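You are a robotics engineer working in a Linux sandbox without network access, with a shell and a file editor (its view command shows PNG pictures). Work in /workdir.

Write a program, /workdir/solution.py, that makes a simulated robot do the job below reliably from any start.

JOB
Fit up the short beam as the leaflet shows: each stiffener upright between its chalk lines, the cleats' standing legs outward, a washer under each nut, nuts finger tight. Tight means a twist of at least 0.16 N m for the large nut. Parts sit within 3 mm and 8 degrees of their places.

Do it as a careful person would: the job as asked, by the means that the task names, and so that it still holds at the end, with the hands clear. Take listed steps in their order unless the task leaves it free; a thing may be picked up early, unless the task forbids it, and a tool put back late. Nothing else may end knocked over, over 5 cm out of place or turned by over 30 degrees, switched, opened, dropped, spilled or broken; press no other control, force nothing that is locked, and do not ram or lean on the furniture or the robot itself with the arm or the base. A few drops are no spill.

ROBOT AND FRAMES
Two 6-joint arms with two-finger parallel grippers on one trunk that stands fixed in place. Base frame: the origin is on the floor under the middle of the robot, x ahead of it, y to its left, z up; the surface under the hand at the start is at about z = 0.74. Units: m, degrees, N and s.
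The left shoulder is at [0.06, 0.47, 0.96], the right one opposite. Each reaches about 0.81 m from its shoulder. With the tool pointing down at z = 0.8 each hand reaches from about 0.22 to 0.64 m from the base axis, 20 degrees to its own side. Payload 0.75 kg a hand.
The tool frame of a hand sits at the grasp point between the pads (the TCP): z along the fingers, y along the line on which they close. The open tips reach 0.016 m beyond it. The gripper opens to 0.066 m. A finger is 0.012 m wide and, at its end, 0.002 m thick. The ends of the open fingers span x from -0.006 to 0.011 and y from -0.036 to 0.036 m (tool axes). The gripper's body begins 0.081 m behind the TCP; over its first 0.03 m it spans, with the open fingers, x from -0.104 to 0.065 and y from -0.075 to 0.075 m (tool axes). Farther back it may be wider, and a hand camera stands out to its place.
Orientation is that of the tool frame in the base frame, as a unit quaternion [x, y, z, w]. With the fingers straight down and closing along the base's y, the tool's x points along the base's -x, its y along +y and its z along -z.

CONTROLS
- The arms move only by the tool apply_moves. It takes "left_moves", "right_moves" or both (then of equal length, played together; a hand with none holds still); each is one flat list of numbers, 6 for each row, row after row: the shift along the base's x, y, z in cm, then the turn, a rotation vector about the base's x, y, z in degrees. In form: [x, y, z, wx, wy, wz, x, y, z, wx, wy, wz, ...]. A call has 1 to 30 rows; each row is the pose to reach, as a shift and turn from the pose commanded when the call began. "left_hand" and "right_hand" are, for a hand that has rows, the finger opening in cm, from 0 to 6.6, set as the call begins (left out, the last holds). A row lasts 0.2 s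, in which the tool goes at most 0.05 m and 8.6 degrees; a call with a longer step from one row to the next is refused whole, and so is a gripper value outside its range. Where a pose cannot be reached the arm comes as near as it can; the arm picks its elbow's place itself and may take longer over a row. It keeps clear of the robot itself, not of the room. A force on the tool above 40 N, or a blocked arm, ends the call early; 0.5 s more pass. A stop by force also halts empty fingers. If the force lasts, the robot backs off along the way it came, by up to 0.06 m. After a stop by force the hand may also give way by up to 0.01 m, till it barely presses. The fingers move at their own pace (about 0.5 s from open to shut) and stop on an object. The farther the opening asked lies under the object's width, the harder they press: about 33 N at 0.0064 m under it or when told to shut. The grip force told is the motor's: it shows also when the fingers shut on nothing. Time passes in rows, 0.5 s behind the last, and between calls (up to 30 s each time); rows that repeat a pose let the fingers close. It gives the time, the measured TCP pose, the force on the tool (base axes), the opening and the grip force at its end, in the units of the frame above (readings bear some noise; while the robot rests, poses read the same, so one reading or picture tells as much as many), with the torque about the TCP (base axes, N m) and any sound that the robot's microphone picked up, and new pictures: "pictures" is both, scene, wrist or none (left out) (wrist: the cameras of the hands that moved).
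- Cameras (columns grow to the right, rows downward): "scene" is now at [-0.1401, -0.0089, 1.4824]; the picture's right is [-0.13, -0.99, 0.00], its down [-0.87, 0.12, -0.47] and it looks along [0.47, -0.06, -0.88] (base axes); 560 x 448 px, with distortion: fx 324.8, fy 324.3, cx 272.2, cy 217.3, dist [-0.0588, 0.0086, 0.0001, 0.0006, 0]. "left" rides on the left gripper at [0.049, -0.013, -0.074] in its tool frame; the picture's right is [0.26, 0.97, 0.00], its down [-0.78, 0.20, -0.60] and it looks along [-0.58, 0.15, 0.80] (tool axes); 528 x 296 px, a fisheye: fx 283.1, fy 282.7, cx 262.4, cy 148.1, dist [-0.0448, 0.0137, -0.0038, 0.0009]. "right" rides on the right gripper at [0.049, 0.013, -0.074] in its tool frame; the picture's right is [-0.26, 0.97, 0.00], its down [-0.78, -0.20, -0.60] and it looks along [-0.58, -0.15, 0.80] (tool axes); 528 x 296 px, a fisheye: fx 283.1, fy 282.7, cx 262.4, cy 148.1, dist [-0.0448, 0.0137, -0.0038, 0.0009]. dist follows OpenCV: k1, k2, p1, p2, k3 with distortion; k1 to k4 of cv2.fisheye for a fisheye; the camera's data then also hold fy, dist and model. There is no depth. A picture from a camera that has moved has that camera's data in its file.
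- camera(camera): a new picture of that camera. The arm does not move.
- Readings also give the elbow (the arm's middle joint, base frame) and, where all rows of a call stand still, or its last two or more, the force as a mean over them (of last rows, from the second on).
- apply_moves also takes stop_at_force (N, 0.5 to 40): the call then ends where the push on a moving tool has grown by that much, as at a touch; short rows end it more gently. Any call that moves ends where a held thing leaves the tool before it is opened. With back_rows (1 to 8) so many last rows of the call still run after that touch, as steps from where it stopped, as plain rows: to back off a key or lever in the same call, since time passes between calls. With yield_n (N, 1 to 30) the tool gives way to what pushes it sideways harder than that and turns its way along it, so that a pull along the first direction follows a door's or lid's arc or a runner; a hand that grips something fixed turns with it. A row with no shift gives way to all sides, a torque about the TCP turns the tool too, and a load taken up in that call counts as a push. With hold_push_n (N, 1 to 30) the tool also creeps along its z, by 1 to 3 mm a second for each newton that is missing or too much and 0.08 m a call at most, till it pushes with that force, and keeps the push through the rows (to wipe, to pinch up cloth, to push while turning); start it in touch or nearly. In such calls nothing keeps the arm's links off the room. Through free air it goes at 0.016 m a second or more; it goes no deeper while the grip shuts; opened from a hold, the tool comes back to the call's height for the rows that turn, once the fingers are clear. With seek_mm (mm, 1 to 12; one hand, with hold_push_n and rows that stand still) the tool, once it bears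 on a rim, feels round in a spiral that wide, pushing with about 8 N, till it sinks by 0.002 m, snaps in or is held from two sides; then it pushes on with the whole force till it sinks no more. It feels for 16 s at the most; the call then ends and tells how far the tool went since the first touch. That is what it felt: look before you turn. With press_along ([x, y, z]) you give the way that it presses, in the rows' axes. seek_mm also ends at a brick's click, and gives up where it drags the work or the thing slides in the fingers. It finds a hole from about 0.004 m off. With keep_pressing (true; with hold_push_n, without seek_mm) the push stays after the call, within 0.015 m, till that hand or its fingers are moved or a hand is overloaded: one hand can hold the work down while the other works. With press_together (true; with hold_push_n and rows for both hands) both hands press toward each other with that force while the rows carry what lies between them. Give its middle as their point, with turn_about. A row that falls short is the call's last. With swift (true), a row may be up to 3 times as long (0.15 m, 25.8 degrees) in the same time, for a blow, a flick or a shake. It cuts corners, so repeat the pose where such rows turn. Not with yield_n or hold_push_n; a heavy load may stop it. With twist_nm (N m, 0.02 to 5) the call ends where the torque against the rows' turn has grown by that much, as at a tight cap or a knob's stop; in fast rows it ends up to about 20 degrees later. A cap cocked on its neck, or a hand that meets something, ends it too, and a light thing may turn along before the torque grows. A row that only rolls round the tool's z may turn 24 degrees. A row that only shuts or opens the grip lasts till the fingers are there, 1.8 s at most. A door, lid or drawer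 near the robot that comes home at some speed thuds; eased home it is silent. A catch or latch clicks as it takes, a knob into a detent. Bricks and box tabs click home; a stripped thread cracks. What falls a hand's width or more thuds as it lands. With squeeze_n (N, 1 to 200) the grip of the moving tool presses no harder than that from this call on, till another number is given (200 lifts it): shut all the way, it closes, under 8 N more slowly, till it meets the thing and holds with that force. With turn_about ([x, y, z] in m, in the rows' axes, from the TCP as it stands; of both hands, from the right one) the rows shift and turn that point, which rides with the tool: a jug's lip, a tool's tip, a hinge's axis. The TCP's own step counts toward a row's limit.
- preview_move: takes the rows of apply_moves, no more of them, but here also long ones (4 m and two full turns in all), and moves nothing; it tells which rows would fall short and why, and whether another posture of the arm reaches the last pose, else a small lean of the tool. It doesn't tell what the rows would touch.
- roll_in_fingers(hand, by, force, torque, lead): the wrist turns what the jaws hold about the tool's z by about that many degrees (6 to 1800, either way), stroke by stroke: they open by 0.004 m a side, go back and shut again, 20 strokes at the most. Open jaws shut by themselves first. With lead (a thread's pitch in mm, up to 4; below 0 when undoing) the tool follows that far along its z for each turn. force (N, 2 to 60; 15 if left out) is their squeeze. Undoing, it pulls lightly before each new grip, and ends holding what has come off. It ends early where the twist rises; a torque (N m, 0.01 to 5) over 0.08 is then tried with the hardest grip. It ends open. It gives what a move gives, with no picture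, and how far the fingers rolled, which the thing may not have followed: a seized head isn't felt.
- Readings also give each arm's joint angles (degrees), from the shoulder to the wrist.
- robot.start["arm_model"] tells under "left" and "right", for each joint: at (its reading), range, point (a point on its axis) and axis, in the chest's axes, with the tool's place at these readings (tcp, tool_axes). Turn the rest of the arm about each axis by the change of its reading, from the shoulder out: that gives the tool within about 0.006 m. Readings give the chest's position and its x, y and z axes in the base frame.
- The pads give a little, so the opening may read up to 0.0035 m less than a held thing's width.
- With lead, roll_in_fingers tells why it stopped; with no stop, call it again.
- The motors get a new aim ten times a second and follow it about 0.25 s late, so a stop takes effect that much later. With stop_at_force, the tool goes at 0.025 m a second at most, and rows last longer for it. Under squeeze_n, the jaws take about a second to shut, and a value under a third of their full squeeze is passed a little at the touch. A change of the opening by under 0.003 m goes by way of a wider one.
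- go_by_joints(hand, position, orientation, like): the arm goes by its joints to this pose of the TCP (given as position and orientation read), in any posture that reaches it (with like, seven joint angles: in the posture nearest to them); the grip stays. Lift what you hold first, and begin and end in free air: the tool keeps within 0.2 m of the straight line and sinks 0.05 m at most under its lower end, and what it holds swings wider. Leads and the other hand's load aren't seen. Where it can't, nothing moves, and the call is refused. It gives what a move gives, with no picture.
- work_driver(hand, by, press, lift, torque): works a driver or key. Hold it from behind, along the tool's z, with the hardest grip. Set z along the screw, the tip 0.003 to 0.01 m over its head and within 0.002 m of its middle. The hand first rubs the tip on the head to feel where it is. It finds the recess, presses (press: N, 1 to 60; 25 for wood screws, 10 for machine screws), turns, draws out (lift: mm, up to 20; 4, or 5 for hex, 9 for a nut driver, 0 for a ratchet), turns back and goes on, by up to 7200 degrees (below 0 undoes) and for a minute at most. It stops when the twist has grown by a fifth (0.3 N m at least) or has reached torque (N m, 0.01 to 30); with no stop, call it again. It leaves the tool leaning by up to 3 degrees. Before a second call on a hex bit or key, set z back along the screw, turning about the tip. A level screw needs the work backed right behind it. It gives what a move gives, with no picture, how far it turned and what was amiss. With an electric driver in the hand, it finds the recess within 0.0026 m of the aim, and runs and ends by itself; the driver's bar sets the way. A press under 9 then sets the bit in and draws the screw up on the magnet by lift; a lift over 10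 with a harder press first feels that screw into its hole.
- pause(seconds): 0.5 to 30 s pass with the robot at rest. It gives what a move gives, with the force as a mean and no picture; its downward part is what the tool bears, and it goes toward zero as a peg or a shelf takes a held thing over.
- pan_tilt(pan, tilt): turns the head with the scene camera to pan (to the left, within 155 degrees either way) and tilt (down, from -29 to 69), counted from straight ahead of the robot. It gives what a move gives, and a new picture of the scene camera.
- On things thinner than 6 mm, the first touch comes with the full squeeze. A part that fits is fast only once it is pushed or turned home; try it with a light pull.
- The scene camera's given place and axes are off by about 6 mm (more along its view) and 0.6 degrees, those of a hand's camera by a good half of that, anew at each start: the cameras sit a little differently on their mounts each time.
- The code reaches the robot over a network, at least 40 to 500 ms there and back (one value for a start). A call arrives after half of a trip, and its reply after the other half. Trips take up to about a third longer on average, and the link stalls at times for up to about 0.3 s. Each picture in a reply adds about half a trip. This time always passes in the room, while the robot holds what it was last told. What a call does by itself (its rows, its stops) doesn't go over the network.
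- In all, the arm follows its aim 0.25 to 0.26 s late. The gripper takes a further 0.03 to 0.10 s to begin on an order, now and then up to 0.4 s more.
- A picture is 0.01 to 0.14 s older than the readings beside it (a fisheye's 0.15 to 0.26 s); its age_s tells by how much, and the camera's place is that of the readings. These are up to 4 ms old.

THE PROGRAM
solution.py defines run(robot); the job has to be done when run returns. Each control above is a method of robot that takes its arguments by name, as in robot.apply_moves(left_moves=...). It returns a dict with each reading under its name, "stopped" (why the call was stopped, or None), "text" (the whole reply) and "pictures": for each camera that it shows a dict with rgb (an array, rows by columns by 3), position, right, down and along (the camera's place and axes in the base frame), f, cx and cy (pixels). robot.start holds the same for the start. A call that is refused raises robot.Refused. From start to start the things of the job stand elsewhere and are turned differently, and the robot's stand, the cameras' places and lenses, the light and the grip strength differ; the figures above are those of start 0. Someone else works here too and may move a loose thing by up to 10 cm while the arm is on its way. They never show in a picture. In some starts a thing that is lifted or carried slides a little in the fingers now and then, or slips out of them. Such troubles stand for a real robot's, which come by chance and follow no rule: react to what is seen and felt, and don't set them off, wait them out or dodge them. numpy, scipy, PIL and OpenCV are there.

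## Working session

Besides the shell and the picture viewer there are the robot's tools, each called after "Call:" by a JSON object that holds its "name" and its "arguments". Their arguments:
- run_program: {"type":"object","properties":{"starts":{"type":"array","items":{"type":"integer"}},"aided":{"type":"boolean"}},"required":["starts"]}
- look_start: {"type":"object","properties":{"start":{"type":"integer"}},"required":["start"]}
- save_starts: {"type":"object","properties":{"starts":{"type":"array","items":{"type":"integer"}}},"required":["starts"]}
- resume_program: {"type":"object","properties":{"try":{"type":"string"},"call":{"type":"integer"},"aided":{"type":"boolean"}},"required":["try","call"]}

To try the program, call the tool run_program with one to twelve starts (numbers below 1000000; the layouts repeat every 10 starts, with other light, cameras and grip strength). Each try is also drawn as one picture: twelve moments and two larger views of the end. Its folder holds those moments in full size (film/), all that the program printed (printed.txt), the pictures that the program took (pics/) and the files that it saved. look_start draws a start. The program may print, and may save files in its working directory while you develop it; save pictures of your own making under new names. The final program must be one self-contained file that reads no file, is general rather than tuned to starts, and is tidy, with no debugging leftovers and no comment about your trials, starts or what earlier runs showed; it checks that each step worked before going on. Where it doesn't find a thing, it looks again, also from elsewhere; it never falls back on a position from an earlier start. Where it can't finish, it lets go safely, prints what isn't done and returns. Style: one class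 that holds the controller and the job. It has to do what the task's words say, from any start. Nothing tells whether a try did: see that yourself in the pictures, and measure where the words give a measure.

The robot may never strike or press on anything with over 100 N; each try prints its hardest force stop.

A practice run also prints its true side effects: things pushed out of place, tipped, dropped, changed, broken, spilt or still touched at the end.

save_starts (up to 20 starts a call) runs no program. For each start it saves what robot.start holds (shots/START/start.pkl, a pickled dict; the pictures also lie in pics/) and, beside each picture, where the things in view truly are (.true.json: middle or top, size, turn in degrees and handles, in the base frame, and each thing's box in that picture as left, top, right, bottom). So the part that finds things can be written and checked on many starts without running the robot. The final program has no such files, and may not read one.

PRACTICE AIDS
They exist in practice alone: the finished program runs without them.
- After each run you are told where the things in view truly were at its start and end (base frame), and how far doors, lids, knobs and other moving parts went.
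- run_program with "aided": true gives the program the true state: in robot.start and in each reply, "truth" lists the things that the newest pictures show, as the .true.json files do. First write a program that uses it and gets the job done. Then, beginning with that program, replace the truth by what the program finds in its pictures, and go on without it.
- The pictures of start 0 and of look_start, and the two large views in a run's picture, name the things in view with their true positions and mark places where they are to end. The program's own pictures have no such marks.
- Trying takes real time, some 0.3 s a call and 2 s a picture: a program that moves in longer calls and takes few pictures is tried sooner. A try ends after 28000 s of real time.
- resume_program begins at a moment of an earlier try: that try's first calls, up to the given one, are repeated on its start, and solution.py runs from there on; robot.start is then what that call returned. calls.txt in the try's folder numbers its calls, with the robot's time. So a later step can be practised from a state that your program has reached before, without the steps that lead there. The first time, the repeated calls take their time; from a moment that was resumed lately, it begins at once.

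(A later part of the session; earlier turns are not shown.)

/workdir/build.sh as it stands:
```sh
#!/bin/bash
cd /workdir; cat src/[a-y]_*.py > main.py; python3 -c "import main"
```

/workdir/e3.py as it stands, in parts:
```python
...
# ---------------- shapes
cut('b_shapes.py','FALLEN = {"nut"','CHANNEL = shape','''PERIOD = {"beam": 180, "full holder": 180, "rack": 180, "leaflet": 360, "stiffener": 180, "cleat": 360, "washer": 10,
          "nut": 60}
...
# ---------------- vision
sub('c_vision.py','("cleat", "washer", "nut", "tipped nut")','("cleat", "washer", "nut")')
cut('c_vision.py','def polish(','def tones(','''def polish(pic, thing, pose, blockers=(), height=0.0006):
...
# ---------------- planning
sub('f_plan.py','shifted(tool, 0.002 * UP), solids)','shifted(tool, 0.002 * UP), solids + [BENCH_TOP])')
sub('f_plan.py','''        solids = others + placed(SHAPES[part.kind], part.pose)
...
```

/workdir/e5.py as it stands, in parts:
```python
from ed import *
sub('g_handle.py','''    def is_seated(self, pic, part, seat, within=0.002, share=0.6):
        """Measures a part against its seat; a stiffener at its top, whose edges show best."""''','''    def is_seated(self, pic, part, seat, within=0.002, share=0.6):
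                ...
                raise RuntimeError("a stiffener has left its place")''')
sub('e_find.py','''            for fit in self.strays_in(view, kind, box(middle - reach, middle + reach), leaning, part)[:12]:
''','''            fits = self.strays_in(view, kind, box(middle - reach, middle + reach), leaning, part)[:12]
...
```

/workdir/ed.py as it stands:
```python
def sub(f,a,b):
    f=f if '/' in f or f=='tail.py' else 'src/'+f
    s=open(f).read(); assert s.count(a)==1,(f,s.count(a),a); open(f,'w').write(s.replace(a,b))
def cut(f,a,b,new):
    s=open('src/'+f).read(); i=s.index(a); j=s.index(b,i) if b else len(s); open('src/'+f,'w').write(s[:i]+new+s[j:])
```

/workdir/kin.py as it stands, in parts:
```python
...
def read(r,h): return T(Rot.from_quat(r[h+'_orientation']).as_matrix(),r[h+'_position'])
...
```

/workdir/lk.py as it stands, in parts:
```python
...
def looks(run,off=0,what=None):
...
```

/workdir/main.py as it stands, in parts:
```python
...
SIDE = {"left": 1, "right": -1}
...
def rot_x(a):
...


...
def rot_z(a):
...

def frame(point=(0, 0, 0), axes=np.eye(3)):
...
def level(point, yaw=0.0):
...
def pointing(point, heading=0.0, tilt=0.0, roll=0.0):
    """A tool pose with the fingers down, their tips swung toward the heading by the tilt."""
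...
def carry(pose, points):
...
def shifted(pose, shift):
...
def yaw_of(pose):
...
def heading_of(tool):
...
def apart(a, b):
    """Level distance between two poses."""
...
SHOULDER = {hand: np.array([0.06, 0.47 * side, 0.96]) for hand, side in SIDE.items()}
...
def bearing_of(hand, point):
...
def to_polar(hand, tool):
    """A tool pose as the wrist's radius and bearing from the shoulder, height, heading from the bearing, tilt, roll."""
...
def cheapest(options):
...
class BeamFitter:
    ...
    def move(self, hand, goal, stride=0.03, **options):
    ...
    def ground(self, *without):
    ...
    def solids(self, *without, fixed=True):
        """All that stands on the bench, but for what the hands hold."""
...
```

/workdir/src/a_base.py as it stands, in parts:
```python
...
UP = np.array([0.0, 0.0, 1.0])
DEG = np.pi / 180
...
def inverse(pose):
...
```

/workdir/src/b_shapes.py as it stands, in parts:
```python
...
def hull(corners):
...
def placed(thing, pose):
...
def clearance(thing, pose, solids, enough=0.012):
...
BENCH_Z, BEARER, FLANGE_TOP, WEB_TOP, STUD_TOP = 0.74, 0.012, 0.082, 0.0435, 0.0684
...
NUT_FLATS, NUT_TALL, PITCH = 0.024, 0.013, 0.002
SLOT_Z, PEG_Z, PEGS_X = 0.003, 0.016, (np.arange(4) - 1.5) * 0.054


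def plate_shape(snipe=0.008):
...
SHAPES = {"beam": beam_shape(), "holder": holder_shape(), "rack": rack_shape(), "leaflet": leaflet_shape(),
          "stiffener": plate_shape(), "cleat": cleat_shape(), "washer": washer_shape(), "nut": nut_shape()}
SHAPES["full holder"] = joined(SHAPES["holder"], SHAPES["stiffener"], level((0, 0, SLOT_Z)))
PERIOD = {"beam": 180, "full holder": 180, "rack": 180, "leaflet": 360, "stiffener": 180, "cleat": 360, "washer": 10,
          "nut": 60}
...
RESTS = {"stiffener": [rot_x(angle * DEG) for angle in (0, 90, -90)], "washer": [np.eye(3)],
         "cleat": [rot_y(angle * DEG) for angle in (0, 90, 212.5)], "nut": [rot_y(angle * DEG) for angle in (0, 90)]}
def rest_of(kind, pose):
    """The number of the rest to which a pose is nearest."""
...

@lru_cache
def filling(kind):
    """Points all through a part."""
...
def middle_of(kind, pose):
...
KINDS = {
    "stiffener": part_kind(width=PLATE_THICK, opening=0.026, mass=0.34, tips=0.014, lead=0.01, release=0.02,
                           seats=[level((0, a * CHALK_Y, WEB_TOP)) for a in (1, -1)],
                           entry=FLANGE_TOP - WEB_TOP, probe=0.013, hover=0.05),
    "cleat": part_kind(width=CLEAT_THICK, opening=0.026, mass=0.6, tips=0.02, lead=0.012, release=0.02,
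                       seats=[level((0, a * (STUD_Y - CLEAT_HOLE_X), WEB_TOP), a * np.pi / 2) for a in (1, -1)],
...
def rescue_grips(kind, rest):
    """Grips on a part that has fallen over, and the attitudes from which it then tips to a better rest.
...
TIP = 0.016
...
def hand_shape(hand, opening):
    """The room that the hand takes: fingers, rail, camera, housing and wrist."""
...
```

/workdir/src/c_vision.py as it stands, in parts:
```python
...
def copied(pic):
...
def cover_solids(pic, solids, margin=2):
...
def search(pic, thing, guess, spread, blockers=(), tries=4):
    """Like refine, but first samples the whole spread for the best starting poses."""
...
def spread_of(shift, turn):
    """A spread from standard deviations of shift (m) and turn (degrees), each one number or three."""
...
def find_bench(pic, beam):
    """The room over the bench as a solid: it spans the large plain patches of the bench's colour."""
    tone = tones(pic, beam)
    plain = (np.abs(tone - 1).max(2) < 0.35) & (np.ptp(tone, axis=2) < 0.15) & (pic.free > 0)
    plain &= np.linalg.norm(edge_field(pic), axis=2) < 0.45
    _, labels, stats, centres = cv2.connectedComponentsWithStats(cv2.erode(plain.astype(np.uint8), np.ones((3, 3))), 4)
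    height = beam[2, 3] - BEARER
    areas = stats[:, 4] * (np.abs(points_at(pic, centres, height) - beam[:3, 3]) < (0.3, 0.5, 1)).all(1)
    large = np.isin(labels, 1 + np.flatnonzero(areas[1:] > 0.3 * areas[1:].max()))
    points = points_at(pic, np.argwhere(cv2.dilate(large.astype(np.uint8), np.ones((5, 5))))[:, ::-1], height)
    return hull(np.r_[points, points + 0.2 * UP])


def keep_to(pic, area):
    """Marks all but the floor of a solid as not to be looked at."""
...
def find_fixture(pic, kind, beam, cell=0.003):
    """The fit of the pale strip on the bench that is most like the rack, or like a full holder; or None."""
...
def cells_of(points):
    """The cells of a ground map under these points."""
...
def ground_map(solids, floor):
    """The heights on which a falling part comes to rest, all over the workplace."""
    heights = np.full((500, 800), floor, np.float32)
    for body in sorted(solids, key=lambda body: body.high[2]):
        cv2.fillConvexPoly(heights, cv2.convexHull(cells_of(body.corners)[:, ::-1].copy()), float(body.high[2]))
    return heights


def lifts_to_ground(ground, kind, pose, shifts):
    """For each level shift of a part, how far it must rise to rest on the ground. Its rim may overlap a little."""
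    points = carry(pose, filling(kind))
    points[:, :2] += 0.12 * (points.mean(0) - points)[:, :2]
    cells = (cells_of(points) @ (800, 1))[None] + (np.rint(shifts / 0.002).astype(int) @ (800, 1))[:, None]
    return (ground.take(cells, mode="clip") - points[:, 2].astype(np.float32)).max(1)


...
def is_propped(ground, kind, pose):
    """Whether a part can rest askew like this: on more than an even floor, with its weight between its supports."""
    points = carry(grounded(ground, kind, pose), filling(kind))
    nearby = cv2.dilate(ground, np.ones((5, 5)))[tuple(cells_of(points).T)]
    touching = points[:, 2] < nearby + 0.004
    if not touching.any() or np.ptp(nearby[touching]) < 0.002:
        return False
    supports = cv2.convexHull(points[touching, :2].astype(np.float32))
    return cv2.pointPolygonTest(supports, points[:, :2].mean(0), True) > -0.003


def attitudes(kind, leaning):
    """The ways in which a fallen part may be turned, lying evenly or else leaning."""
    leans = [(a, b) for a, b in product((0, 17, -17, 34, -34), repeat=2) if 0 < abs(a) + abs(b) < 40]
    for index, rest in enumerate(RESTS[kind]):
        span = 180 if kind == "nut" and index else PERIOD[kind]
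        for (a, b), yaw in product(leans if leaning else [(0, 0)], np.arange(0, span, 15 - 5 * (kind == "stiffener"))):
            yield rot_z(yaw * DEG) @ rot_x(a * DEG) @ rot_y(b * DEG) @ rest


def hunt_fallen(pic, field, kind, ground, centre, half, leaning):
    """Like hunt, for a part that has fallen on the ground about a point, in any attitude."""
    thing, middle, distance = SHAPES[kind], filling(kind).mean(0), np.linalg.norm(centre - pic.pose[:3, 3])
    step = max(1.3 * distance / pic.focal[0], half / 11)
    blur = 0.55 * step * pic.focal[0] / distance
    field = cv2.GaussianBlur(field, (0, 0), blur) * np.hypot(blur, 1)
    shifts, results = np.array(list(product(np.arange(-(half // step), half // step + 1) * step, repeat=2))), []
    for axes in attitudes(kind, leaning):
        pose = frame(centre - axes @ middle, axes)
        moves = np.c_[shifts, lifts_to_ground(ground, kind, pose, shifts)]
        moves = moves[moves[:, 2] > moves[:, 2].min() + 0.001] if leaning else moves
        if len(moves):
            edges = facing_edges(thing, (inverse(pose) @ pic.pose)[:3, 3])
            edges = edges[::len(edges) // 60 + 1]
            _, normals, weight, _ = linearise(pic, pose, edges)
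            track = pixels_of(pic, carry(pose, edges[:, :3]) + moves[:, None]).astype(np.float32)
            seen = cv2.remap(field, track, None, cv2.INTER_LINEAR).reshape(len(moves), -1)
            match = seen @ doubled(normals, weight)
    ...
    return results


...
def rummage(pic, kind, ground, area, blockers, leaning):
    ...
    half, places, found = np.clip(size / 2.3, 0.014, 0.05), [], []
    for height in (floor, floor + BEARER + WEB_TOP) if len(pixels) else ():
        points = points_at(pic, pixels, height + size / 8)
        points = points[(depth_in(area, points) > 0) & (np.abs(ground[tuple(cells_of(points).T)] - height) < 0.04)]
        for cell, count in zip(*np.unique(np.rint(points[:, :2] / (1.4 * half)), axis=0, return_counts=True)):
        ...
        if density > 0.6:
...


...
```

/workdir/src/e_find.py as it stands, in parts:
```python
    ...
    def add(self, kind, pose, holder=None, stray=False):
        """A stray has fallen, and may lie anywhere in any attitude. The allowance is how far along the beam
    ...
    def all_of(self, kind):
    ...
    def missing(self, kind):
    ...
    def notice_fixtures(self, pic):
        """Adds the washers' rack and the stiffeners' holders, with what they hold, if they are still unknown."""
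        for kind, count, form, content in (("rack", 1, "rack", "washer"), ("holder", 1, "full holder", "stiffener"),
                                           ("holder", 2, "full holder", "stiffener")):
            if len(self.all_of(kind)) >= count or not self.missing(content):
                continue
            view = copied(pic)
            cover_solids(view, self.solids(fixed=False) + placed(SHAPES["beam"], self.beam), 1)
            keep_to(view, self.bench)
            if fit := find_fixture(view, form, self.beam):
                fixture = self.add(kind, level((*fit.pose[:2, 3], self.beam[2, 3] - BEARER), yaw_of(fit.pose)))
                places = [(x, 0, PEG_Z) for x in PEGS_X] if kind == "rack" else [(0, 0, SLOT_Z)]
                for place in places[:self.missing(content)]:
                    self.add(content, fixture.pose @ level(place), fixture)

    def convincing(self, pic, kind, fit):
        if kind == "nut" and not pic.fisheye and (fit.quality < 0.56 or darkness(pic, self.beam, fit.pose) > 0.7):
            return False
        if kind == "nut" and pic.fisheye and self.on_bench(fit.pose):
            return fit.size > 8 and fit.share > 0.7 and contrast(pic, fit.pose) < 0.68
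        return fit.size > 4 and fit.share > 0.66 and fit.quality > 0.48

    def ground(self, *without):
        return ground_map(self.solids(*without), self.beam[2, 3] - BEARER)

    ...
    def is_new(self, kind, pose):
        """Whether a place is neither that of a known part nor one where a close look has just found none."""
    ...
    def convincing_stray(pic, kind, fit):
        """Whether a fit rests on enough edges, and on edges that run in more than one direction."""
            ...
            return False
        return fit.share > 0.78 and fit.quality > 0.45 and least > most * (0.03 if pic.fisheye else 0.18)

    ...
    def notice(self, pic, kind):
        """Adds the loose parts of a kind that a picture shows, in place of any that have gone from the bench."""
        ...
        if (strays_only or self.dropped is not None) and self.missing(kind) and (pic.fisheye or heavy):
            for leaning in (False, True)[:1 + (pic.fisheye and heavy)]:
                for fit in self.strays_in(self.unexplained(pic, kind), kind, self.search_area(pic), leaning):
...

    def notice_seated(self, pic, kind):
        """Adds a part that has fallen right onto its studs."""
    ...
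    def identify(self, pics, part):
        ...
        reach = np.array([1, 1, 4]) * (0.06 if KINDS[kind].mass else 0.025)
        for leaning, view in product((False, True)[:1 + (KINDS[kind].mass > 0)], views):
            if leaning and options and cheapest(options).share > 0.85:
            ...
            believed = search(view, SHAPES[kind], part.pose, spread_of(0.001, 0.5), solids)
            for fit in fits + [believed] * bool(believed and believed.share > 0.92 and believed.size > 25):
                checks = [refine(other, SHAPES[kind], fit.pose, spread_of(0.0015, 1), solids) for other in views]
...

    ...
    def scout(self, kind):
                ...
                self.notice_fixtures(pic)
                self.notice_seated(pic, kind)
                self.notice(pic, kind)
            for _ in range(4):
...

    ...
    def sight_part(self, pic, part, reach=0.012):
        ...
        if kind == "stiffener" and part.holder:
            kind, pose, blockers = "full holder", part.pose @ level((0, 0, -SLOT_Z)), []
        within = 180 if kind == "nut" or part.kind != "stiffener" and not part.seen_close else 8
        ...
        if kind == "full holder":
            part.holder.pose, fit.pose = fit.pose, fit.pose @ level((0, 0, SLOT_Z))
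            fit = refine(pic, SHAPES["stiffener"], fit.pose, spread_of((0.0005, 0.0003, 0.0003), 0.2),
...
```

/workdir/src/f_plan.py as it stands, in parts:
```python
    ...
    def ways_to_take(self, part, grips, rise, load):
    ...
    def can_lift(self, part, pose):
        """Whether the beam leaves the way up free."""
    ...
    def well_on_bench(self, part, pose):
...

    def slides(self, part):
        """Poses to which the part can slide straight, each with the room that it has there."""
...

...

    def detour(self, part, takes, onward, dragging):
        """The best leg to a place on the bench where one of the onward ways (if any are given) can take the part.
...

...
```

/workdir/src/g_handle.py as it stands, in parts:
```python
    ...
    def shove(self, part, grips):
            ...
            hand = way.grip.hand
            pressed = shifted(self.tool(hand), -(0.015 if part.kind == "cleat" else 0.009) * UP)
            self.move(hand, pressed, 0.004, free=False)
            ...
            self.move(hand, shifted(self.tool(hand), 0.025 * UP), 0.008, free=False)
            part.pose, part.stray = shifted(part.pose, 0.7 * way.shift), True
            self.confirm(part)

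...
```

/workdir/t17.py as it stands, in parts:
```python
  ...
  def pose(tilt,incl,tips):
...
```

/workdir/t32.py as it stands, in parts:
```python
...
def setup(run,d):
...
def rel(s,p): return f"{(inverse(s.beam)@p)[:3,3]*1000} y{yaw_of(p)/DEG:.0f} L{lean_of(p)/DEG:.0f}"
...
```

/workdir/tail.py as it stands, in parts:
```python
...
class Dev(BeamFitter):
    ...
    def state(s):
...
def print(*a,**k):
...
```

View /workdir/v/a.png

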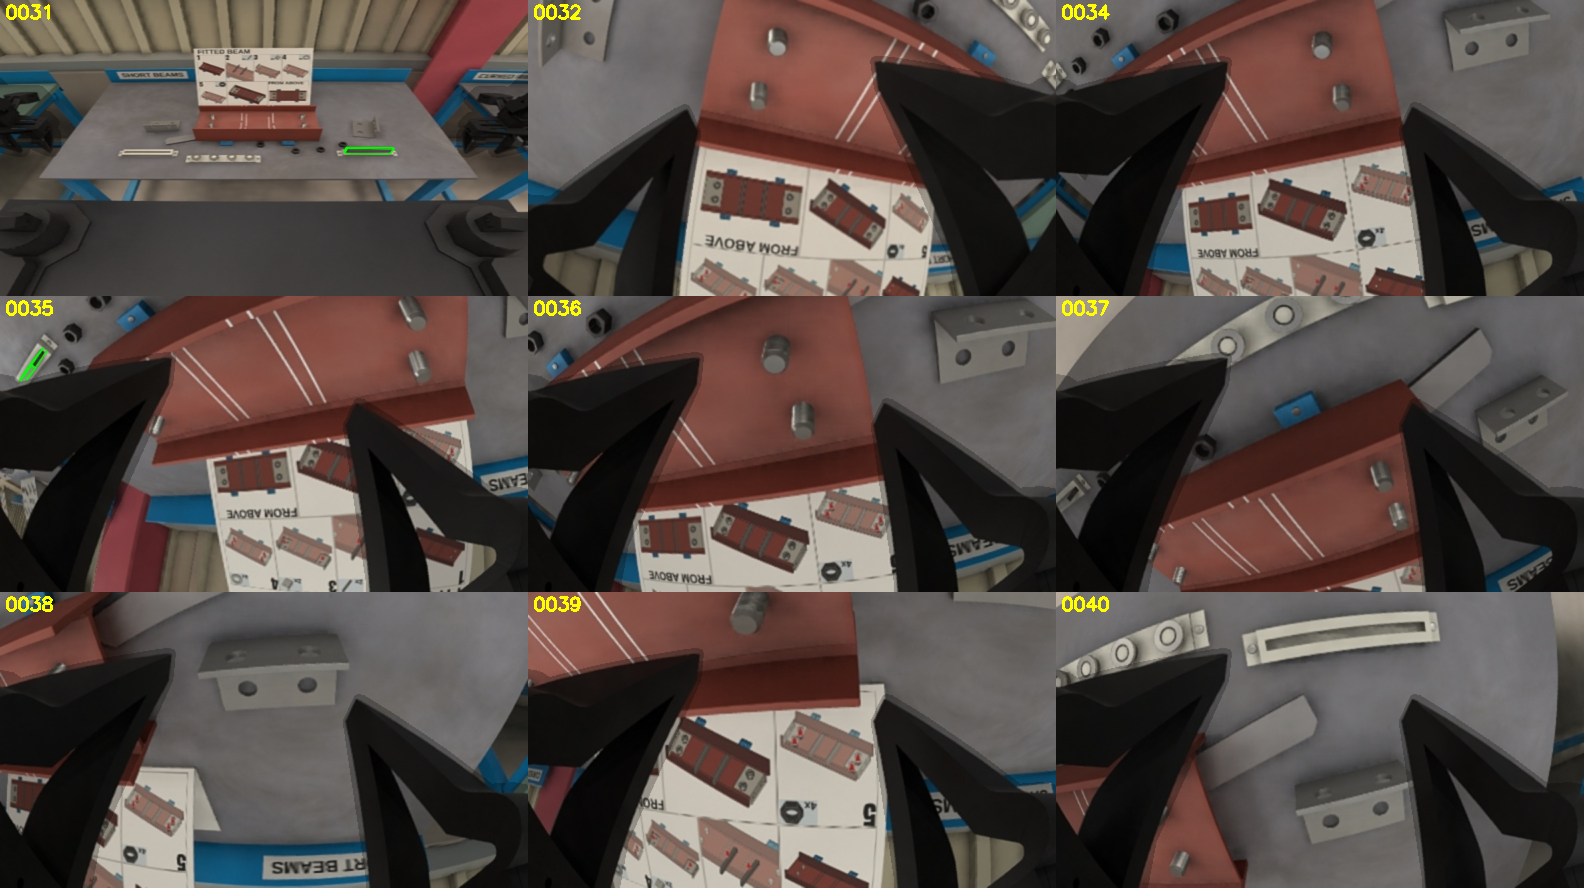

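```bash
cd /workdir && python3 - <<'E'
from ed import *
sub('c_vision.py','''    """The heights on which a falling part comes to rest, all over the workplace."""
    heights = np.full((500, 800), floor, np.float32)
    for body in sorted(solids, key=lambda body: body.high[2]):
        cv2.fillConvexPoly(heights, cv2.convexHull(cells_of(body.corners)[:, ::-1].copy()), float(body.high[2]))
    return heights
''','''    """The heights on which a falling part comes to rest, all over the workplace; and those for a part that slides
    over the bench, and so may get beneath the beam."""
    heights = np.full((2, 500, 800), floor, np.float32)
    for body in sorted(solids, key=lambda body: body.high[2]):
        for layer in heights[:1 + (body.low[2] < floor + 0.008)]:
            cv2.fillConvexPoly(layer, cv2.convexHull(cells_of(body.corners)[:, ::-1].copy()), float(body.high[2]))
    return heights
''')
sub('c_vision.py','''    return (ground.take(cells, mode="clip") - points[:, 2].astype(np.float32)).max(1)
''','''    sliding = points[:, 2].min() < ground[0, 0, 0] + 0.03 and lies_evenly(kind, pose, 0.5 * DEG)
    return (ground[int(sliding)].take(cells, mode="clip") - points[:, 2].astype(np.float32)).max(1)
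''')
sub('c_vision.py','cv2.dilate(ground, np.ones','cv2.dilate(ground[0], np.ones')
sub('c_vision.py','''(np.abs(ground[tuple(cells_of(points).T)] - height) < 0.04)]''','''(abs(ground[0][tuple(cells_of(points).T)] - height) < 0.04)]''')
sub('b_shapes.py','''@lru_cache
def filling(kind):''','''def lies_evenly(kind, pose, within):
    return max(rest[2] @ pose[2, :3] for rest in RESTS[kind]) > np.cos(within)


@lru_cache
def filling(kind):''')
sub('c_vision.py','''    return hull(np.r_[points, points + 0.2 * UP])''','''    points[:, 0] = np.minimum(points[:, 0], FARTHEST)
    return hull(np.r_[points, points + 0.2 * UP])''')
E
grep -n "BENCH_Z" src/a_base.py src/b_shapes.py | head -3; grep -n "REACH" src/a_base.py; sed -n 1,12p src/b_shapes.py >/dev/null; cat > t33.py <<'E'
import re,glob
from rec import loadlog
import numpy as np
N={'cleat':'end cleat','stiffener':'stiffener plate'}
for f in sorted(glob.glob('runs/0[1-9]*/dev.txt')):
    L=open(f).read().splitlines(); kind=None; ev=[]
    for i,l in enumerate(L):
        m=re.search(r'PLAN (\w+)',l)
        if m: kind=m.group(1)
        m=re.search(r'(\d+)/\d+s DROP (\w+) \d+ \d+ (\w+)',l)
        if m and m.group(2) in N: ev.append((int(m.group(1)),m.group(2),m.group(3)))
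        m=re.search(r'!(\d+) .*held thing left',l)
        if m and kind in N and not any('DROP' in x for x in L[max(0,i-2):i]): ev.append((int(m.group(1)),kind,'REAL'))
    for n,kind,how in ev:
        t=[re.search(r'true \[.*',l).group(0) for l in L if (m:=re.match(r'(\d+)/',l)) and n<int(m.group(1))<n+25 and ('CONFIRM '+kind in l) and 'true' in l]
        print(f.split('/')[1][:3],f.split('start')[1][:-8],kind[:5],how,re.sub(r' \d+s$','',t[0][5:]) if t else '-',end=' | ')
E
python3 t33.py
```

```text
src/b_shapes.py:91:BENCH_Z, BEARER, FLANGE_TOP, WEB_TOP, STUD_TOP = 0.74, 0.012, 0.082, 0.0435, 0.0684
src/b_shapes.py:197:BENCH_TOP = box((0, -1, 0.6), (1, 1, BENCH_Z - 0.005))
119:UPPER_ARM, FOREARM, WRIST_TO_TCP, REACH = np.array([0.05955, 0.0, 0.3]), 0.3, 0.1997, 0.602
016 36 cleat REAL - | 020 47 cleat REAL - | 020 48 cleat REAL - | 023 200 stiff open - | 023 200 stiff soft - | 023 200 cleat open - | 023 200 cleat open - | 023 201 stiff open - | 023 201 stiff soft - | 023 201 cleat open - | 023 201 cleat REAL - | 023 201 cleat soft - | 023 202 stiff soft - | 023 202 stiff open - | 023 202 cleat soft - | 023 202 cleat soft - | 023 203 stiff soft - | 023 203 stiff soft - | 023 203 cleat soft - | 023 203 cleat open - | 023 204 cleat open - | 023 204 cleat open - | 023 205 cleat soft - | 023 205 cleat open - | 023 206 cleat soft - | 023 206 cleat REAL - | 023 206 cleat soft - | 023 207 cleat soft - | 023 207 cleat open - | 024 46 stiff REAL - | 024 51 stiff REAL - | 024 57 cleat REAL - | 024 59 cleat REAL - | 025 51 cleat REAL - | 025 59 cleat REAL - | 025 600 stiff soft [0.3, -0.395] z0.743 y-90 t0 | 025 600 cleat open - | 025 607 stiff open [0.364, 0.056] z0.74 y-89 t0 | 025 607 cleat open - | 026 500 cleat REAL [0.47, -0.323] z0.74 y35 t0 | 026 505 stiff REAL [0.351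, 0.254] z0.74 y-78 t0 | 026 601 stiff soft [0.482, 0.251] z0.746 y-65 t99 | 026 601 cleat open [0.494, 0.332] z0.74 y111 t90 | 026 601 cleat open [0.485, -0.297] z0.74 y14 t0 | 026 602 stiff open [0.393, 0.309] z0.74 y-80 t0 | 026 602 cleat open [0.495, 0.349] z0.74 y-9 t0 | 026 602 cleat soft [0.569, -0.281] z0.74 y152 t0 | 026 603 stiff soft [0.343, 0.266] z0.74 y-84 t0 | 026 604 stiff soft [0.516, 0.228] z0.74 y-23 t90 | 026 606 stiff open [0.372, 0.0] z0.74 y-90 t0 | 026 606 cleat soft [0.487, 0.459] z0.74 y-173 t0 | 026 606 cleat soft [0.652, -0.529] z0.74 y-55 t90 | 026 608 stiff open - | 026 609 stiff soft [0.497, 0.098] z0.795 y-20 t0 | 026 609 cleat open [0.62, 0.52] z0.703 y-113 t147 | 
```

```bash
cd /workdir && python3 - <<'E'
from ed import *
sub('b_shapes.py','''BENCH_Z, BEARER, FLANGE_TOP, WEB_TOP, STUD_TOP = 0.74, 0.012, 0.082, 0.0435, 0.0684''','''BENCH_Z, FARTHEST, BEARER, FLANGE_TOP, WEB_TOP, STUD_TOP = 0.74, 0.85, 0.012, 0.082, 0.0435, 0.0684''')
sub('b_shapes.py','''SLOT_Z, PEG_Z, PEGS_X = 0.003, 0.016, (np.arange(4) - 1.5) * 0.054
''','''SLOT_Z, PEG_Z, PEGS_X = 0.003, 0.016, (np.arange(4) - 1.5) * 0.054
STORES = {"rack": ("washer", [(x, 0, PEG_Z) for x in PEGS_X]), "holder": ("stiffener", [(0, 0, SLOT_Z)])}
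''')
cut('c_vision.py','''    leans = [(a, b) for a, b in product((0, 17, -17, 34, -34)''','''def hunt_fallen''','''    rings = ((18, 8), (38, 12), (58, 12)) if kind == "washer" else ((19, 8), (34, 4))
    leans = [rot_z(way) @ rot_x(lean * DEG) @ rot_z(-way) for lean, count in rings
             for way in np.arange(count) * 2 * np.pi / count]
    for index, rest in enumerate(RESTS[kind][:1 if leaning and kind == "nut" else None]):
        span = 180 if kind == "nut" and index else PERIOD[kind]
        for lean, yaw in product(leans if leaning else [np.eye(3)], np.arange(0, span, 15 - 5 * (kind == "stiffener"))):
            yield rot_z(yaw * DEG) @ lean @ rest


''')
sub('c_vision.py','''    for height in (floor, floor + BEARER + WEB_TOP) if len(pixels) else ():
''','''    heights = (floor, floor + BEARER + WEB_TOP)[leaning and not KINDS[kind].mass:]
    for height in heights if len(pixels) else ():
''')
sub('e_find.py','''            for leaning in (False, True)[:1 + (pic.fisheye and heavy)]:''','''            for leaning in (False, True)[:1 + pic.fisheye]:''')
sub('e_find.py','''product((False, True)[:1 + (KINDS[kind].mass > 0)], views)''','''product((False, True), views)''')
sub('e_find.py','''        return fit.share > 0.78 and fit.quality > 0.45 and least > most * (0.03 if pic.fisheye else 0.18)''','''        ample = min(fit.size / 150, 1) * pic.fisheye * (KINDS[kind].mass > 0)
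        return (fit.share > 0.78 - 0.08 * ample and fit.quality > 0.45 - 0.03 * ample
                and least > most * (0.03 if pic.fisheye else 0.18))''')
cut('e_find.py','''        for kind, count, form, content in (("rack", 1''','''    def convincing(self''','''        for kind, count, form in (("rack", 1, "rack"), ("holder", 1, "full holder"), ("holder", 2, "full holder")):
            content, places = STORES[kind]
            if len(self.all_of(kind)) >= count or not self.missing(content):
                continue
            view = copied(pic)
            cover_solids(view, self.solids(fixed=False) + placed(SHAPES["beam"], self.beam), 1)
            keep_to(view, self.bench)
            if fit := find_fixture(view, form, self.beam):
                fixture = self.add(kind, level((*fit.pose[:2, 3], self.beam[2, 3] - BEARER), yaw_of(fit.pose)))
                for place in places[:self.missing(content)]:
                    self.add(content, fixture.pose @ level(place), fixture)

    def notice_returned(self, pic, kind):
        """Adds a part that has fallen back to a place in its fixture."""
        for fixture in [thing for thing in self.things if STORES.get(thing.kind, [None])[0] == kind]:
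            for pose in [fixture.pose @ level(place) for place in STORES[fixture.kind][1]]:
                if self.missing(kind) and self.is_new(kind, pose):
                    fit = search(pic, SHAPES[kind], pose, spread_of((0.003, 0.003, 0.0005), 0.5), self.solids(fixture))
                    if fit and self.convincing_stray(pic, kind, fit):
                        self.add(kind, level(fit.pose[:3, 3], yaw_of(fit.pose)), fixture)

''')
sub('e_find.py','''                self.notice_seated(pic, kind)
''','''                self.notice_returned(pic, kind)
                self.notice_seated(pic, kind)
''')
E
./build.sh; cat > t34.py <<'E'
# replay of notice: t34.py run:kind:first:last
from t32 import *
for a in sys.argv[1:]:
    run,kind,n0,n1=a.split(':')
    for d in looks('runs/'+run,0,['notice_'+kind]):
        if not int(n0)<=d.n<=int(n1): continue
        s=setup(run,d); s.things=[t for t in s.things if not(t.stray and t.kind==kind and not t.seen_close)]
        s.dropped=s.beam[:3,3]; k=len(s.things); t=time.process_time()
        if d.pic.fisheye: s.notice_returned(d.pic,kind)
        s.notice(d.pic,kind); print(run,d.n,d.cam,[(rel(s,t.pose),t.holder and t.holder.kind) for t in s.things[k:]],f"{time.process_time()-t:.0f}s",flush=True)
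E
(OMP_NUM_THREADS=1 python3 t34.py 026_start608:stiffener:29:40 026_start507:washer:234:240 > a.txt 2>&1 &  OMP_NUM_THREADS=1 python3 t34.py 026_start505:washer:152:160 026_start502:nut:298:306 > b.txt 2>&1; OMP_NUM_THREADS=1 python3 t32.py 026_start508:126 >> b.txt 2>&1; wait); cat a.txt b.txt
```

```text
026_start608 29 left [] 16s
026_start608 31 scene [] 4s
026_start608 32 right [] 17s
026_start608 34 left [] 13s
026_start608 35 left [] 14s
026_start608 36 left [] 19s
026_start608 37 left [('[-37.  241.4  -8.6] y109 L90', None)] 3s
026_start608 38 left [] 13s
026_start608 39 left [] 16s
026_start608 40 left [('[-152.2  340.4   -8.7] y-90 L0', 'holder')] 0s
026_start507 234 left [('[-174.9  185.9    4. ] y-90 L0', 'rack')] 0s
026_start507 236 scene [] 0s
026_start507 237 right [] 4s
026_start507 239 left [] 3s
026_start505 152 right [('[ -29.6 -140.8   66.3] y7 L58', None)] 5s
026_start505 154 scene [] 0s
026_start505 155 right [] 5s
026_start505 157 left [] 5s
026_start505 159 right [] 7s
026_start505 160 right [] 5s
026_start502 298 right [] 13s
026_start502 300 scene [] 1s
026_start502 301 right [] 10s
026_start502 303 left [] 12s
026_start502 304 left [] 15s
026_start502 306 right [('[ -55.6 -154.    50.6] y28 L20', None)] 11s
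125 believed s0.75 q0.53 n22 v12 False
    r [-47.5 137.   51.7] y-0 L0 s0.77 q0.57 n25 v14 False
    r [-47.5 137.1  51.7] y0 L0 s0.77 q0.57 n24 v14 False
    r [-47.3 137.   51.6] y-0 L0 s0.76 q0.56 n24 v14 False
126 believed s0.91 q0.84 n21 v17 False
    r [-46.7 138.2  51.5] y0 L0 s0.93 q0.84 n23 v19 False
    r [-46.6 138.1  51.5] y0 L0 s0.93 q0.84 n23 v19 False
    r [-46.5 137.9  51.2] y0 L0 s0.94 q0.85 n20 v16 False
False [-46.7 136.6  51.7] y0 L0 3.596408419
```

```bash
cd /workdir && python3 - <<'E'
from ed import *
sub('b_shapes.py','''STORES = {"rack": ("washer", [(x, 0, PEG_Z) for x in PEGS_X]), "holder": ("stiffener", [(0, 0, SLOT_Z)])}
''','''PEGS, SLOT = [level((x, 0, PEG_Z)) for x in PEGS_X], level((0, 0, SLOT_Z))
''')
sub('b_shapes.py','SHAPES["stiffener"], level((0, 0, SLOT_Z)))','SHAPES["stiffener"], SLOT)')
cut('e_find.py','''        for kind, count, form in (("rack", 1''','''    def convincing(self''','''        for kind, count, form, content in (("rack", 1, "rack", "washer"), ("holder", 1, "full holder", "stiffener"),
                                           ("holder", 2, "full holder", "stiffener")):
            if len(self.all_of(kind)) >= count or not self.missing(content):
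                continue
            view = copied(pic)
            cover_solids(view, self.solids(fixed=False) + placed(SHAPES["beam"], self.beam), 1)
            keep_to(view, self.bench)
            if fit := find_fixture(view, form, self.beam):
                fixture = self.add(kind, level((*fit.pose[:2, 3], self.beam[2, 3] - BEARER), yaw_of(fit.pose)))
                for place in (PEGS if kind == "rack" else [SLOT])[:self.missing(content)]:
                    self.add(content, fixture.pose @ place, fixture)

    def notice_racked(self, pic):
        """Adds a washer that has fallen back onto a peg of the rack."""
        for rack, peg in product(self.all_of("rack"), PEGS):
            if self.missing("washer") and self.is_new("washer", rack.pose @ peg):
                spread = spread_of((0.003, 0.003, 0.0005), 0.5)
                fit = search(pic, SHAPES["washer"], rack.pose @ peg, spread, self.solids(rack))
                if fit and self.convincing_stray(pic, "washer", fit):
                    self.add("washer", level(fit.pose[:3, 3]), rack)

''')
sub('e_find.py','self.notice_returned(pic, kind)','self.notice_racked(pic)')
sub('e_find.py','part.pose @ level((0, 0, -SLOT_Z)), []','part.pose @ inverse(SLOT), []')
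sub('e_find.py','fit.pose, fit.pose @ level((0, 0, SLOT_Z))','fit.pose, fit.pose @ SLOT')
sub('e_find.py','believed.share > 0.92 and believed.size > 25','believed.share > 0.88 and believed.size > 18')
E
sed -i 's/s.notice_returned(d.pic,kind)/s.notice_racked(d.pic)/' t34.py; ./build.sh; cat > t35.py <<'E'
# empty pegs must not pass for washers
from t32 import *
for run in ('025_start45','025_start46','025_start47','025_start58','026_start505','026_start507','026_start500','026_start502'):
    out=[]
    for d in looks('runs/'+run,0,['see','held','notice_washer','notice_nut']):
        if not d.pic.fisheye: continue
        s=setup(run,d)
        for rack in s.all_of('rack'):
            for peg in PEGS:
                if s.is_new('washer',rack.pose@peg) and np.linalg.norm((rack.pose@peg-d.pic.pose)[:3,3])<0.3:
                    f=search(d.pic,SHAPES['washer'],rack.pose@peg,spread_of((0.003,0.003,0.0005),0.5),s.solids(rack))
                    if f and f.size>15: out.append((round(f.share,2),round(f.quality,2),s.convincing_stray(d.pic,'washer',f),d.n))
    print(run,len(out),[(float(a),float(b),bool(c),n) for a,b,c,n in sorted(out)[-4:]])
E
OMP_NUM_THREADS=1 python3 t35.py; sed -n 1,60p src/a_base.py | grep -n "^def\|^[A-Z]"; sed -n 60,240p src/a_base.py | grep "^def\|^[A-Z]"; sed -n 1,92p src/b_shapes.py | grep -A1 "^def"
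```

```text
025_start45 19 [(0.64, 0.39, False, 191), (0.66, 0.44, False, 169), (0.68, 0.37, False, 191), (0.73, 0.45, False, 188)]
025_start46 14 [(0.46, 0.32, False, 494), (0.47, 0.34, False, 482), (0.5, 0.28, False, 182), (0.62, 0.38, False, 181)]
025_start47 15 [(0.53, 0.4, False, 806), (0.55, 0.41, False, 187), (0.56, 0.41, False, 229), (0.68, 0.41, False, 203)]
025_start58 15 [(0.49, 0.31, False, 155), (0.49, 0.34, False, 170), (0.62, 0.4, False, 181), (0.65, 0.49, False, 122)]
026_start505 12 [(0.68, 0.43, False, 181), (0.7, 0.42, False, 177), (0.71, 0.53, False, 188), (0.74, 0.48, False, 181)]
026_start507 16 [(0.88, 0.68, True, 234), (0.88, 0.72, True, 251), (0.9, 0.76, True, 248), (1.0, 0.76, False, 243)]
026_start500 34 [(0.67, 0.44, False, 145), (0.69, 0.36, False, 163), (0.7, 0.44, False, 145), (0.74, 0.53, False, 391)]
026_start502 62 [(0.8, 0.49, True, 324), (0.85, 0.61, False, 341), (0.86, 0.72, True, 149), (1.0, 0.83, False, 140)]
13:SIDE = {"left": 1, "right": -1}
14:UP = np.array([0.0, 0.0, 1.0])
15:DEG = np.pi / 180
20:def rot_x(a):
25:def rot_y(a):
30:def rot_z(a):
35:def frame(point=(0, 0, 0), axes=np.eye(3)):
41:def level(point, yaw=0.0):
45:def pointing(point, heading=0.0, tilt=0.0, roll=0.0):
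50:def inverse(pose):
54:def carry(pose, points):
58:def shifted(pose, shift):
def turn_of(axes):
def twist(step):
def untwist(pose):
def gap(start, end):
def moved(pose, step):
def between(start, end, stride, turn=6 * DEG):
def adjoint(pose):
def yaw_of(pose):
def heading_of(tool):
def lean_of(pose):
def wrap(angle, period=2 * np.pi):
def apart(a, b):
SHOULDER = {hand: np.array([0.06, 0.47 * side, 0.96]) for hand, side in SIDE.items()}
UPPER_ARM, FOREARM, WRIST_TO_TCP, REACH = np.array([0.05955, 0.0, 0.3]), 0.3, 0.1997, 0.602
TOOL_AXES = np.array([[0.0, 0, 1], [0, 1, 0], [-1, 0, 0]])
MOUNT = {"left": twist(np.array([0.04887, -0.01327, -0.0738, -0.54311, -0.4185, 1.26417])),
def chain(hand, q):
def forward(hand, q):
def jacobian(hand, q, about=None):
def stretch(hand, tool):
def bearing_of(hand, point):
def solve_joints(hand, tool):
def read_pose(reply, hand):
def read_joints(reply, hand):
def weights(hand, q, load):
def shoulder_torque(hand, q, load):
def rest_band(hand, q, load):
def with_shoulder_at(hand, q, angle, point):
def to_polar(hand, tool):
def from_polar(hand, polar, reach=0.598):
def line(a, b, step=0.003, bright=False, weight=1.0):
    a, b = np.array(a, float), np.array(b, float)
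--
def path(corners, closed=False, **style):
    corners = list(corners) + [corners[0]] * closed
--
def ring(centre, radius, count=24, axes=(0, 1), weight=1.0):
    angle = (np.arange(count) + 0.5) * 2 * np.pi / count
--
def solid(planes, corners):
    return SimpleNamespace(planes=planes, corners=corners, low=corners.min(0), high=corners.max(0))
--
def hull(corners):
    body = ConvexHull(np.array(corners, float))
--
def box(low, high):
    return hull(list(product(*zip(low, high))))
--
def drum(x, y, radius, low, high):
    return hull([(x + radius * np.cos(a), y + radius * np.sin(a), z)
--
def rectangle(half_x, half_y, z):
    return [(-half_x, -half_y, z), (half_x, -half_y, z), (half_x, half_y, z), (-half_x, half_y, z)]
--
def wire(body, step):
    """Points along the edges of a solid."""
--
def shape(edges=(), solids=(), posts=(), step=None):
    """With a step, the shape also gets points to test against the solids of others."""
--
def placed(thing, pose):
    return [solid(body.planes @ inverse(pose), carry(pose, body.corners)) for body in thing.solids]
--
def depth_in(body, points):
    """How deep points lie in a solid; below zero outside."""
--
def joined(thing, other, pose):
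    """One shape of a thing and another that stands at this pose in its frame."""
--
def clearance(thing, pose, solids, enough=0.012):
    points, back, least = carry(pose, thing.points), inverse(pose), enough
```

```bash
cd /workdir && python3 - <<'E'
from ed import *
sub('e_find.py','''                if fit and self.convincing_stray(pic, "washer", fit):''','''                if fit and fit.quality > 0.6 and self.convincing_stray(pic, "washer", fit):''')
cut('f_plan.py','''    def slides(self, part):''','''    def detour(''','''    def slides(self, part, first=0.0):
        """Poses to which the part can slide straight, each with the room that it has there."""
        thing, slides = SHAPES[part.kind], []
        floor = carry(part.pose, thing.points)[:, 2].min()
        solids = [body for body in self.solids(part) if body.high[2] > floor + 0.0015]
        now = min(clearance(thing, part.pose, solids), 0.002) - 0.0005
        for angle in first + np.arange(12) * np.pi / 6:
            for centimetres in range(1, 13):
                pose = shifted(part.pose, centimetres / 100 * rot_z(angle)[:, 0])
                room = clearance(thing, pose, solids, 0.03)
                if room < now:
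                    break
                if centimetres % 3 == 0 and self.can_lift(part, pose) and self.well_on_bench(part, pose):
                    slides.append((pose, room))
        return slides

    def rakes(self, part, shift):
        """The ways for the shut fingertips to stand behind a part, or a cleat's crest, and move it by a shift."""
        points, ahead = carry(part.pose, filling(part.kind)), shift / np.linalg.norm(shift)
        middle, top, across = points.mean(0), points[:, 2].max(), np.cross(UP, ahead)
        height = top - 0.012 if part.kind == "cleat" else points[:, 2].min() + 0.0015
        solids, itself = self.solids(part), placed(SHAPES[part.kind], part.pose)
        for share in (0, 0.15, -0.15, 0.33, -0.33):
            aside = share * np.ptp(points @ across)
            line_up = points[(np.abs((points - middle) @ across - aside) < 0.006) & (points[:, 2] > height - 0.002)]
            if not len(line_up):
                continue
            point = np.r_[(middle + aside * across + ((line_up - middle) @ ahead).min() * ahead)[:2], height]
            for hand, tilt, turn in product(SIDE, (0, -15, 12, 24, 34, 44), range(-90, 91, 30)):
                tool = pointing(point, bearing_of(hand, point) + turn * DEG, tilt * DEG) @ frame((-0.005, 0, -TIP))
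                if self.strain(hand, tool) > 1:
                    continue
                starts = (shifted(tool, -back * ahead) for back in np.arange(0.004, 0.04, 0.003))
                tool = next((pose for pose in starts if clearance(hand_shape(hand, 0.0), pose, itself) > 0.002), tool)
                track = [shifted(tool, along * shift) for along in (0, 0.5, 1)]
                strain = max(self.strain(hand, pose, 0.03) for pose in track)
                if strain < 1 and min(self.room(hand, 0.0, pose, solids) for pose in track) > 0.003:
                    yield SimpleNamespace(grip=SimpleNamespace(hand=hand, opening=0.0), shift=shift,
                                          tool=shifted(tool, (top - height + 0.005) * UP), dip=top - height + 0.005,
                                          cost=strain ** 2 + (tilt / 50) ** 2 + abs(turn) / 300 + 40 * abs(aside))

    def way_to_shove(self, part, grips):
        """The best rake that brings a part within reach of these grips, or nearer to that."""
        home, goals, ways = part.pose, [], []
        side = home[:3, int(part.kind == "cleat")]
        for part.pose, room in self.slides(part, np.arctan2(side[1], side[0])):
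            if (length := apart(part.pose, home)) < 0.07:
                shift, far = (part.pose - home)[:3, 3], min(apart(part.pose, frame(at)) for at in SHOULDER.values())
                along = (shift @ side / length) ** 2 * (KINDS[part.kind].mass > 0)
                cost = 2 * (not self.ways_to_take(part, grips, 0.02, 0.0)) + 25 * max(far - 0.48, 0) - 60 * room
                goals.append((cost + 3 * length + 4 * along * (1.1 - along), shift))
        part.pose = home
        for cost, shift in sorted(goals, key=lambda goal: goal[0]):
            if ways and cost > cheapest(ways).cost - 0.3:
                break
            for way in self.rakes(part, shift):
                way.cost += cost
                ways.append(way)
        return cheapest(ways)

''')
cut('g_handle.py','''            pressed = shifted(self.tool(hand), -(0.015''','''            part.pose, part.stray = shifted(part.pose, 0.7''','''            behind = shifted(self.tool(hand), -way.dip * UP)
            self.move(hand, behind, 0.004, free=False)
            self.move(hand, shifted(behind, way.shift), 0.006, free=False)
            self.move(hand, shifted(self.tool(hand), (way.dip + 0.01) * UP), 0.008, free=False)
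''')
sub('g_handle.py','shifted(part.pose, 0.7 * way.shift), True','shifted(part.pose, 0.8 * way.shift), True')
E
./build.sh; cat t26.py; cat resume.py; cat > t36.py <<'E'
from t32 import *
for run,n,kind,pose in (('026_start604',32,'stiffener',None),('026_start608',29,'stiffener',((-37,241.4,-8.6),109,rot_x(np.pi/2))),('026_start608',29,'stiffener',((-37,241.4,-8.6),109,rot_x(-np.pi/2))),('026_start609',103,'cleat',((132,482,13),-113,RESTS['cleat'][2])),('026_start609',103,'cleat',((132,482,13),67,RESTS['cleat'][2])),('026_start609',103,'cleat',((180,400,13),20,RESTS['cleat'][2]))):
    s=state(run,n); s.reply=None
    for a in s.arms.values(): a.part=None
    if pose: part=s.add(kind,s.beam@frame(np.array(pose[0])/1000,rot_z(pose[1]*DEG)@pose[2]),stray=True)
    else: part=[p for p in s.all_of(kind) if p.stray][0]
    grips,_=rescue_grips(kind,rest_of(kind,part.pose)); t=time.process_time()
    takes=s.ways_to_take(part,grips,0.03,0)
    w=s.way_to_shove(part,grips)
    print(run,rel(s,part.pose),'mid',(middle_of(kind,part.pose)-s.beam[:3,3])*1000,'takes',len(takes),w and (w.grip.hand,w.shift*1000,'tip',(carry(w.tool,[0.005,0,TIP])-s.beam[:3,3])*1000,'dip',round(w.dip*1000),'tilt',round(to_polar(w.grip.hand,w.tool)[4]/DEG),'head',round(heading_of(w.tool)/DEG),round(w.cost,1)),f"{time.process_time()-t:.0f}s")
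E
OMP_NUM_THREADS=1 python3 t36.py
```

```text
# Monte Carlo of landing poses: is there a plan?
from st import *
import time
RUN={0:'020_start40',1:'019_start41',2:'020_start42',3:'020_start43',4:'024_start54',5:'024_start45',6:'020_start46',7:'024_start57',8:'024_start48',9:'020_start49'}
def states(run):
    f=open(f'runs/{run}/states.pkl','rb'); out=[]
    while True:
        try: out.append(pickle.load(f)[0])
        except EOFError: return out
def at_kind(L,kind,k=0):
    run=RUN[L]
    for n in states(run):
        s=state(run,n)
        if next(filter(s.undone,STEPS),None)==kind and len(KINDS[kind].seats)-len(s.open_seats(kind))==k and s.loose(kind):
            for a in s.arms.values(): a.part=None; a.load=0; a.grip=None
            return s
def land(s,part,seat,rest,rng,sig=0.04):
    kind=part.kind; ground=s.ground(part); home=part.pose[:3,3]
    while True:
        u=np.clip(rng.uniform(-0.4,1.1),0,1); c=home+(seat[:3,3]-home)*u+rng.normal(size=3)*sig
        yaw=yaw_of(part.pose)+u*wrap(yaw_of(seat)-yaw_of(part.pose),np.pi)+rng.normal()*0.4 if kind=='stiffener' else rng.uniform(0,7)
        ax=rot_z(yaw)@RESTS[kind][rest]; pose=grounded(ground,kind,frame(c-ax@filling(kind).mean(0),ax))
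        pts=carry(pose,filling(kind)); low=pts[pts[:,2]<pts[:,2].min()+0.0015]; sup=low[ground[tuple(cells_of(low).T)]>low[:,2]-0.002]
        if len(sup)>2 and cv2.pointPolygonTest(cv2.convexHull(sup[:,:2].astype(np.float32)),pts[:,:2].mean(0),True)>0 and clearance(SHAPES[kind],shifted(pose,0.001*UP),s.solids(part))>-0.0005 and depth_in(s.bench,pts.mean(0)[None]+0.05*UP)[0]>0: return pose
if __name__=='__main__':
  kind,rest,N=sys.argv[1],int(sys.argv[2]),int(sys.argv[3]); rng=np.random.default_rng(1)
  for L in map(int,sys.argv[4]):
    for k in (0,1):
        s=at_kind(L,kind,k)
        if not s: print(L,k,'nostate'); continue
        idx=s.open_seats(kind)[0]; seat=s.beam@KINDS[kind].seats[idx]; part=min(s.loose(kind),key=lambda p:apart(p.pose,seat)); home=part.pose; out=[]; t=time.process_time()
        for i in range(N):
            part.pose=home; part.pose=land(s,part,seat,rest,rng); part.holder=None; part.stray=True; rel=np.rint((middle_of(kind,part.pose)-s.beam[:3,3])*1000).astype(int)
            if rest:
                grips,leans=rescue_grips(kind,rest); takes=s.ways_to_take(part,grips,0.03,0.0); r='T'
                if takes:
                    spots=s.free_spots(part,leans) if leans else []; r='P'
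                    if any(s.way_down(part,t.grip,t.tool,spots) if leans else s.meeting(t.grip) for t in takes[:12]): r='ok'
            else: l=s.plan(part,seat) or KINDS[kind].mass and s.plan(part,seat,0); r='ok' if l else 'N'
            if r in 'TN':
                w=s.way_to_shove(part,rescue_grips(kind,rest)[0] if rest else grips_for(kind,True))
                r=(r.lower()+f"{np.rint(w.shift[:2]*1000).astype(int)}t{to_polar(w.grip.hand,w.tool)[4]/DEG:.0f}@") if w else r
            out.append(r if r=='ok' else f"{r}{rel}y{yaw_of(part.pose)/DEG:.0f}".replace('  ',' '))
        print(L,k,f"{out.count('ok')}/{N}",*[o for o in out if o!='ok'],f"{(time.process_time()-t)/N:.0f}s",flush=True)
"""resume.py RUN [call]: lists the saved states, or builds solution.py to go on from one."""
import sys,pickle,base64,zlib,os
from main import *
out=[]; f=open(sys.argv[1]+'/states.pkl','rb')
while True:
    try: out.append(pickle.load(f))
    except EOFError: break
if len(sys.argv)<3: print([(n,sum(t.seat is not None for t in s['things'])) for n,s in out]); sys.exit()
n,s=[o for o in out if o[0]==int(sys.argv[2])][0]
open('extra.py','w').write(f'''
STATE={base64.b64encode(zlib.compress(pickle.dumps(s)))!r}
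def run(robot):
    import base64,zlib
    s=Dev(robot); vars(s).update(pickle.loads(zlib.decompress(base64.b64decode(STATE)))); s.robot.n={n}
    if hasattr(s,'upgrade'): s.upgrade()
    s.prepare=lambda: None
    try: s.do_job()
    except Exception: LOG(traceback.format_exc()); raise
    finally: LOG(s.tag(),'END',{{k:s.undone(k) for k in STEPS}})
''')
os.system('./mk.sh extra.py '+' '.join(sys.argv[3:]))
026_start604 [-35.5 210.   -9. ] y157 L90 mid [-28.  228.1  -8.9] takes 0 ('left', array([-11.6, -27.7,   0. ]), 'tip', array([-15.9, 257.1,   0.3]), 'dip', 12, 'tilt', 12, 'head', -56, np.float64(3.0)) 5s
026_start608 [-37.  241.4  -8.6] y109 L90 mid [-19.  247.8  -8.4] takes 3 ('left', array([ 22.7, -19.6,   0. ]), 'tip', array([-69.1, 291.1,   0.7]), 'dip', 12, 'tilt', 12, 'head', -22, np.float64(3.6)) 7s
026_start608 [-37.  241.4  -8.6] y109 L90 mid [-56.1 234.9  -8.4] takes 6 ('left', array([-29.5,   5.7,   0. ]), 'tip', array([-19.5, 227.9,   0.7]), 'dip', 12, 'tilt', 12, 'head', -116, np.float64(2.0)) 5s
026_start609 [132. 482.  13.] y67 L148 mid [137.8 499.9  10.4] takes 6 ('left', array([-55.3,  23.3,   0. ]), 'tip', array([203.2, 472.3,  38.1]), 'dip', 17, 'tilt', 24, 'head', 6, np.float64(-0.1)) 1s
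026_start609 [132. 482.  13.] y-113 L147 mid [123.1 465.   10.4] takes 0 ('left', array([-55.3,  23.3,   0. ]), 'tip', array([191.3, 436.3,  38.1]), 'dip', 17, 'tilt', 24, 'head', 2, np.float64(-0.2)) 0s
026_start609 [180. 400.  13.] y-160 L147 mid [161.  394.   10.4] takes 0 ('left', array([-56.3, -20.7,   0. ]), 'tip', array([181.9, 401.7,  38.1]), 'dip', 17, 'tilt', 24, 'head', -2, np.float64(2.5)) 1s
```

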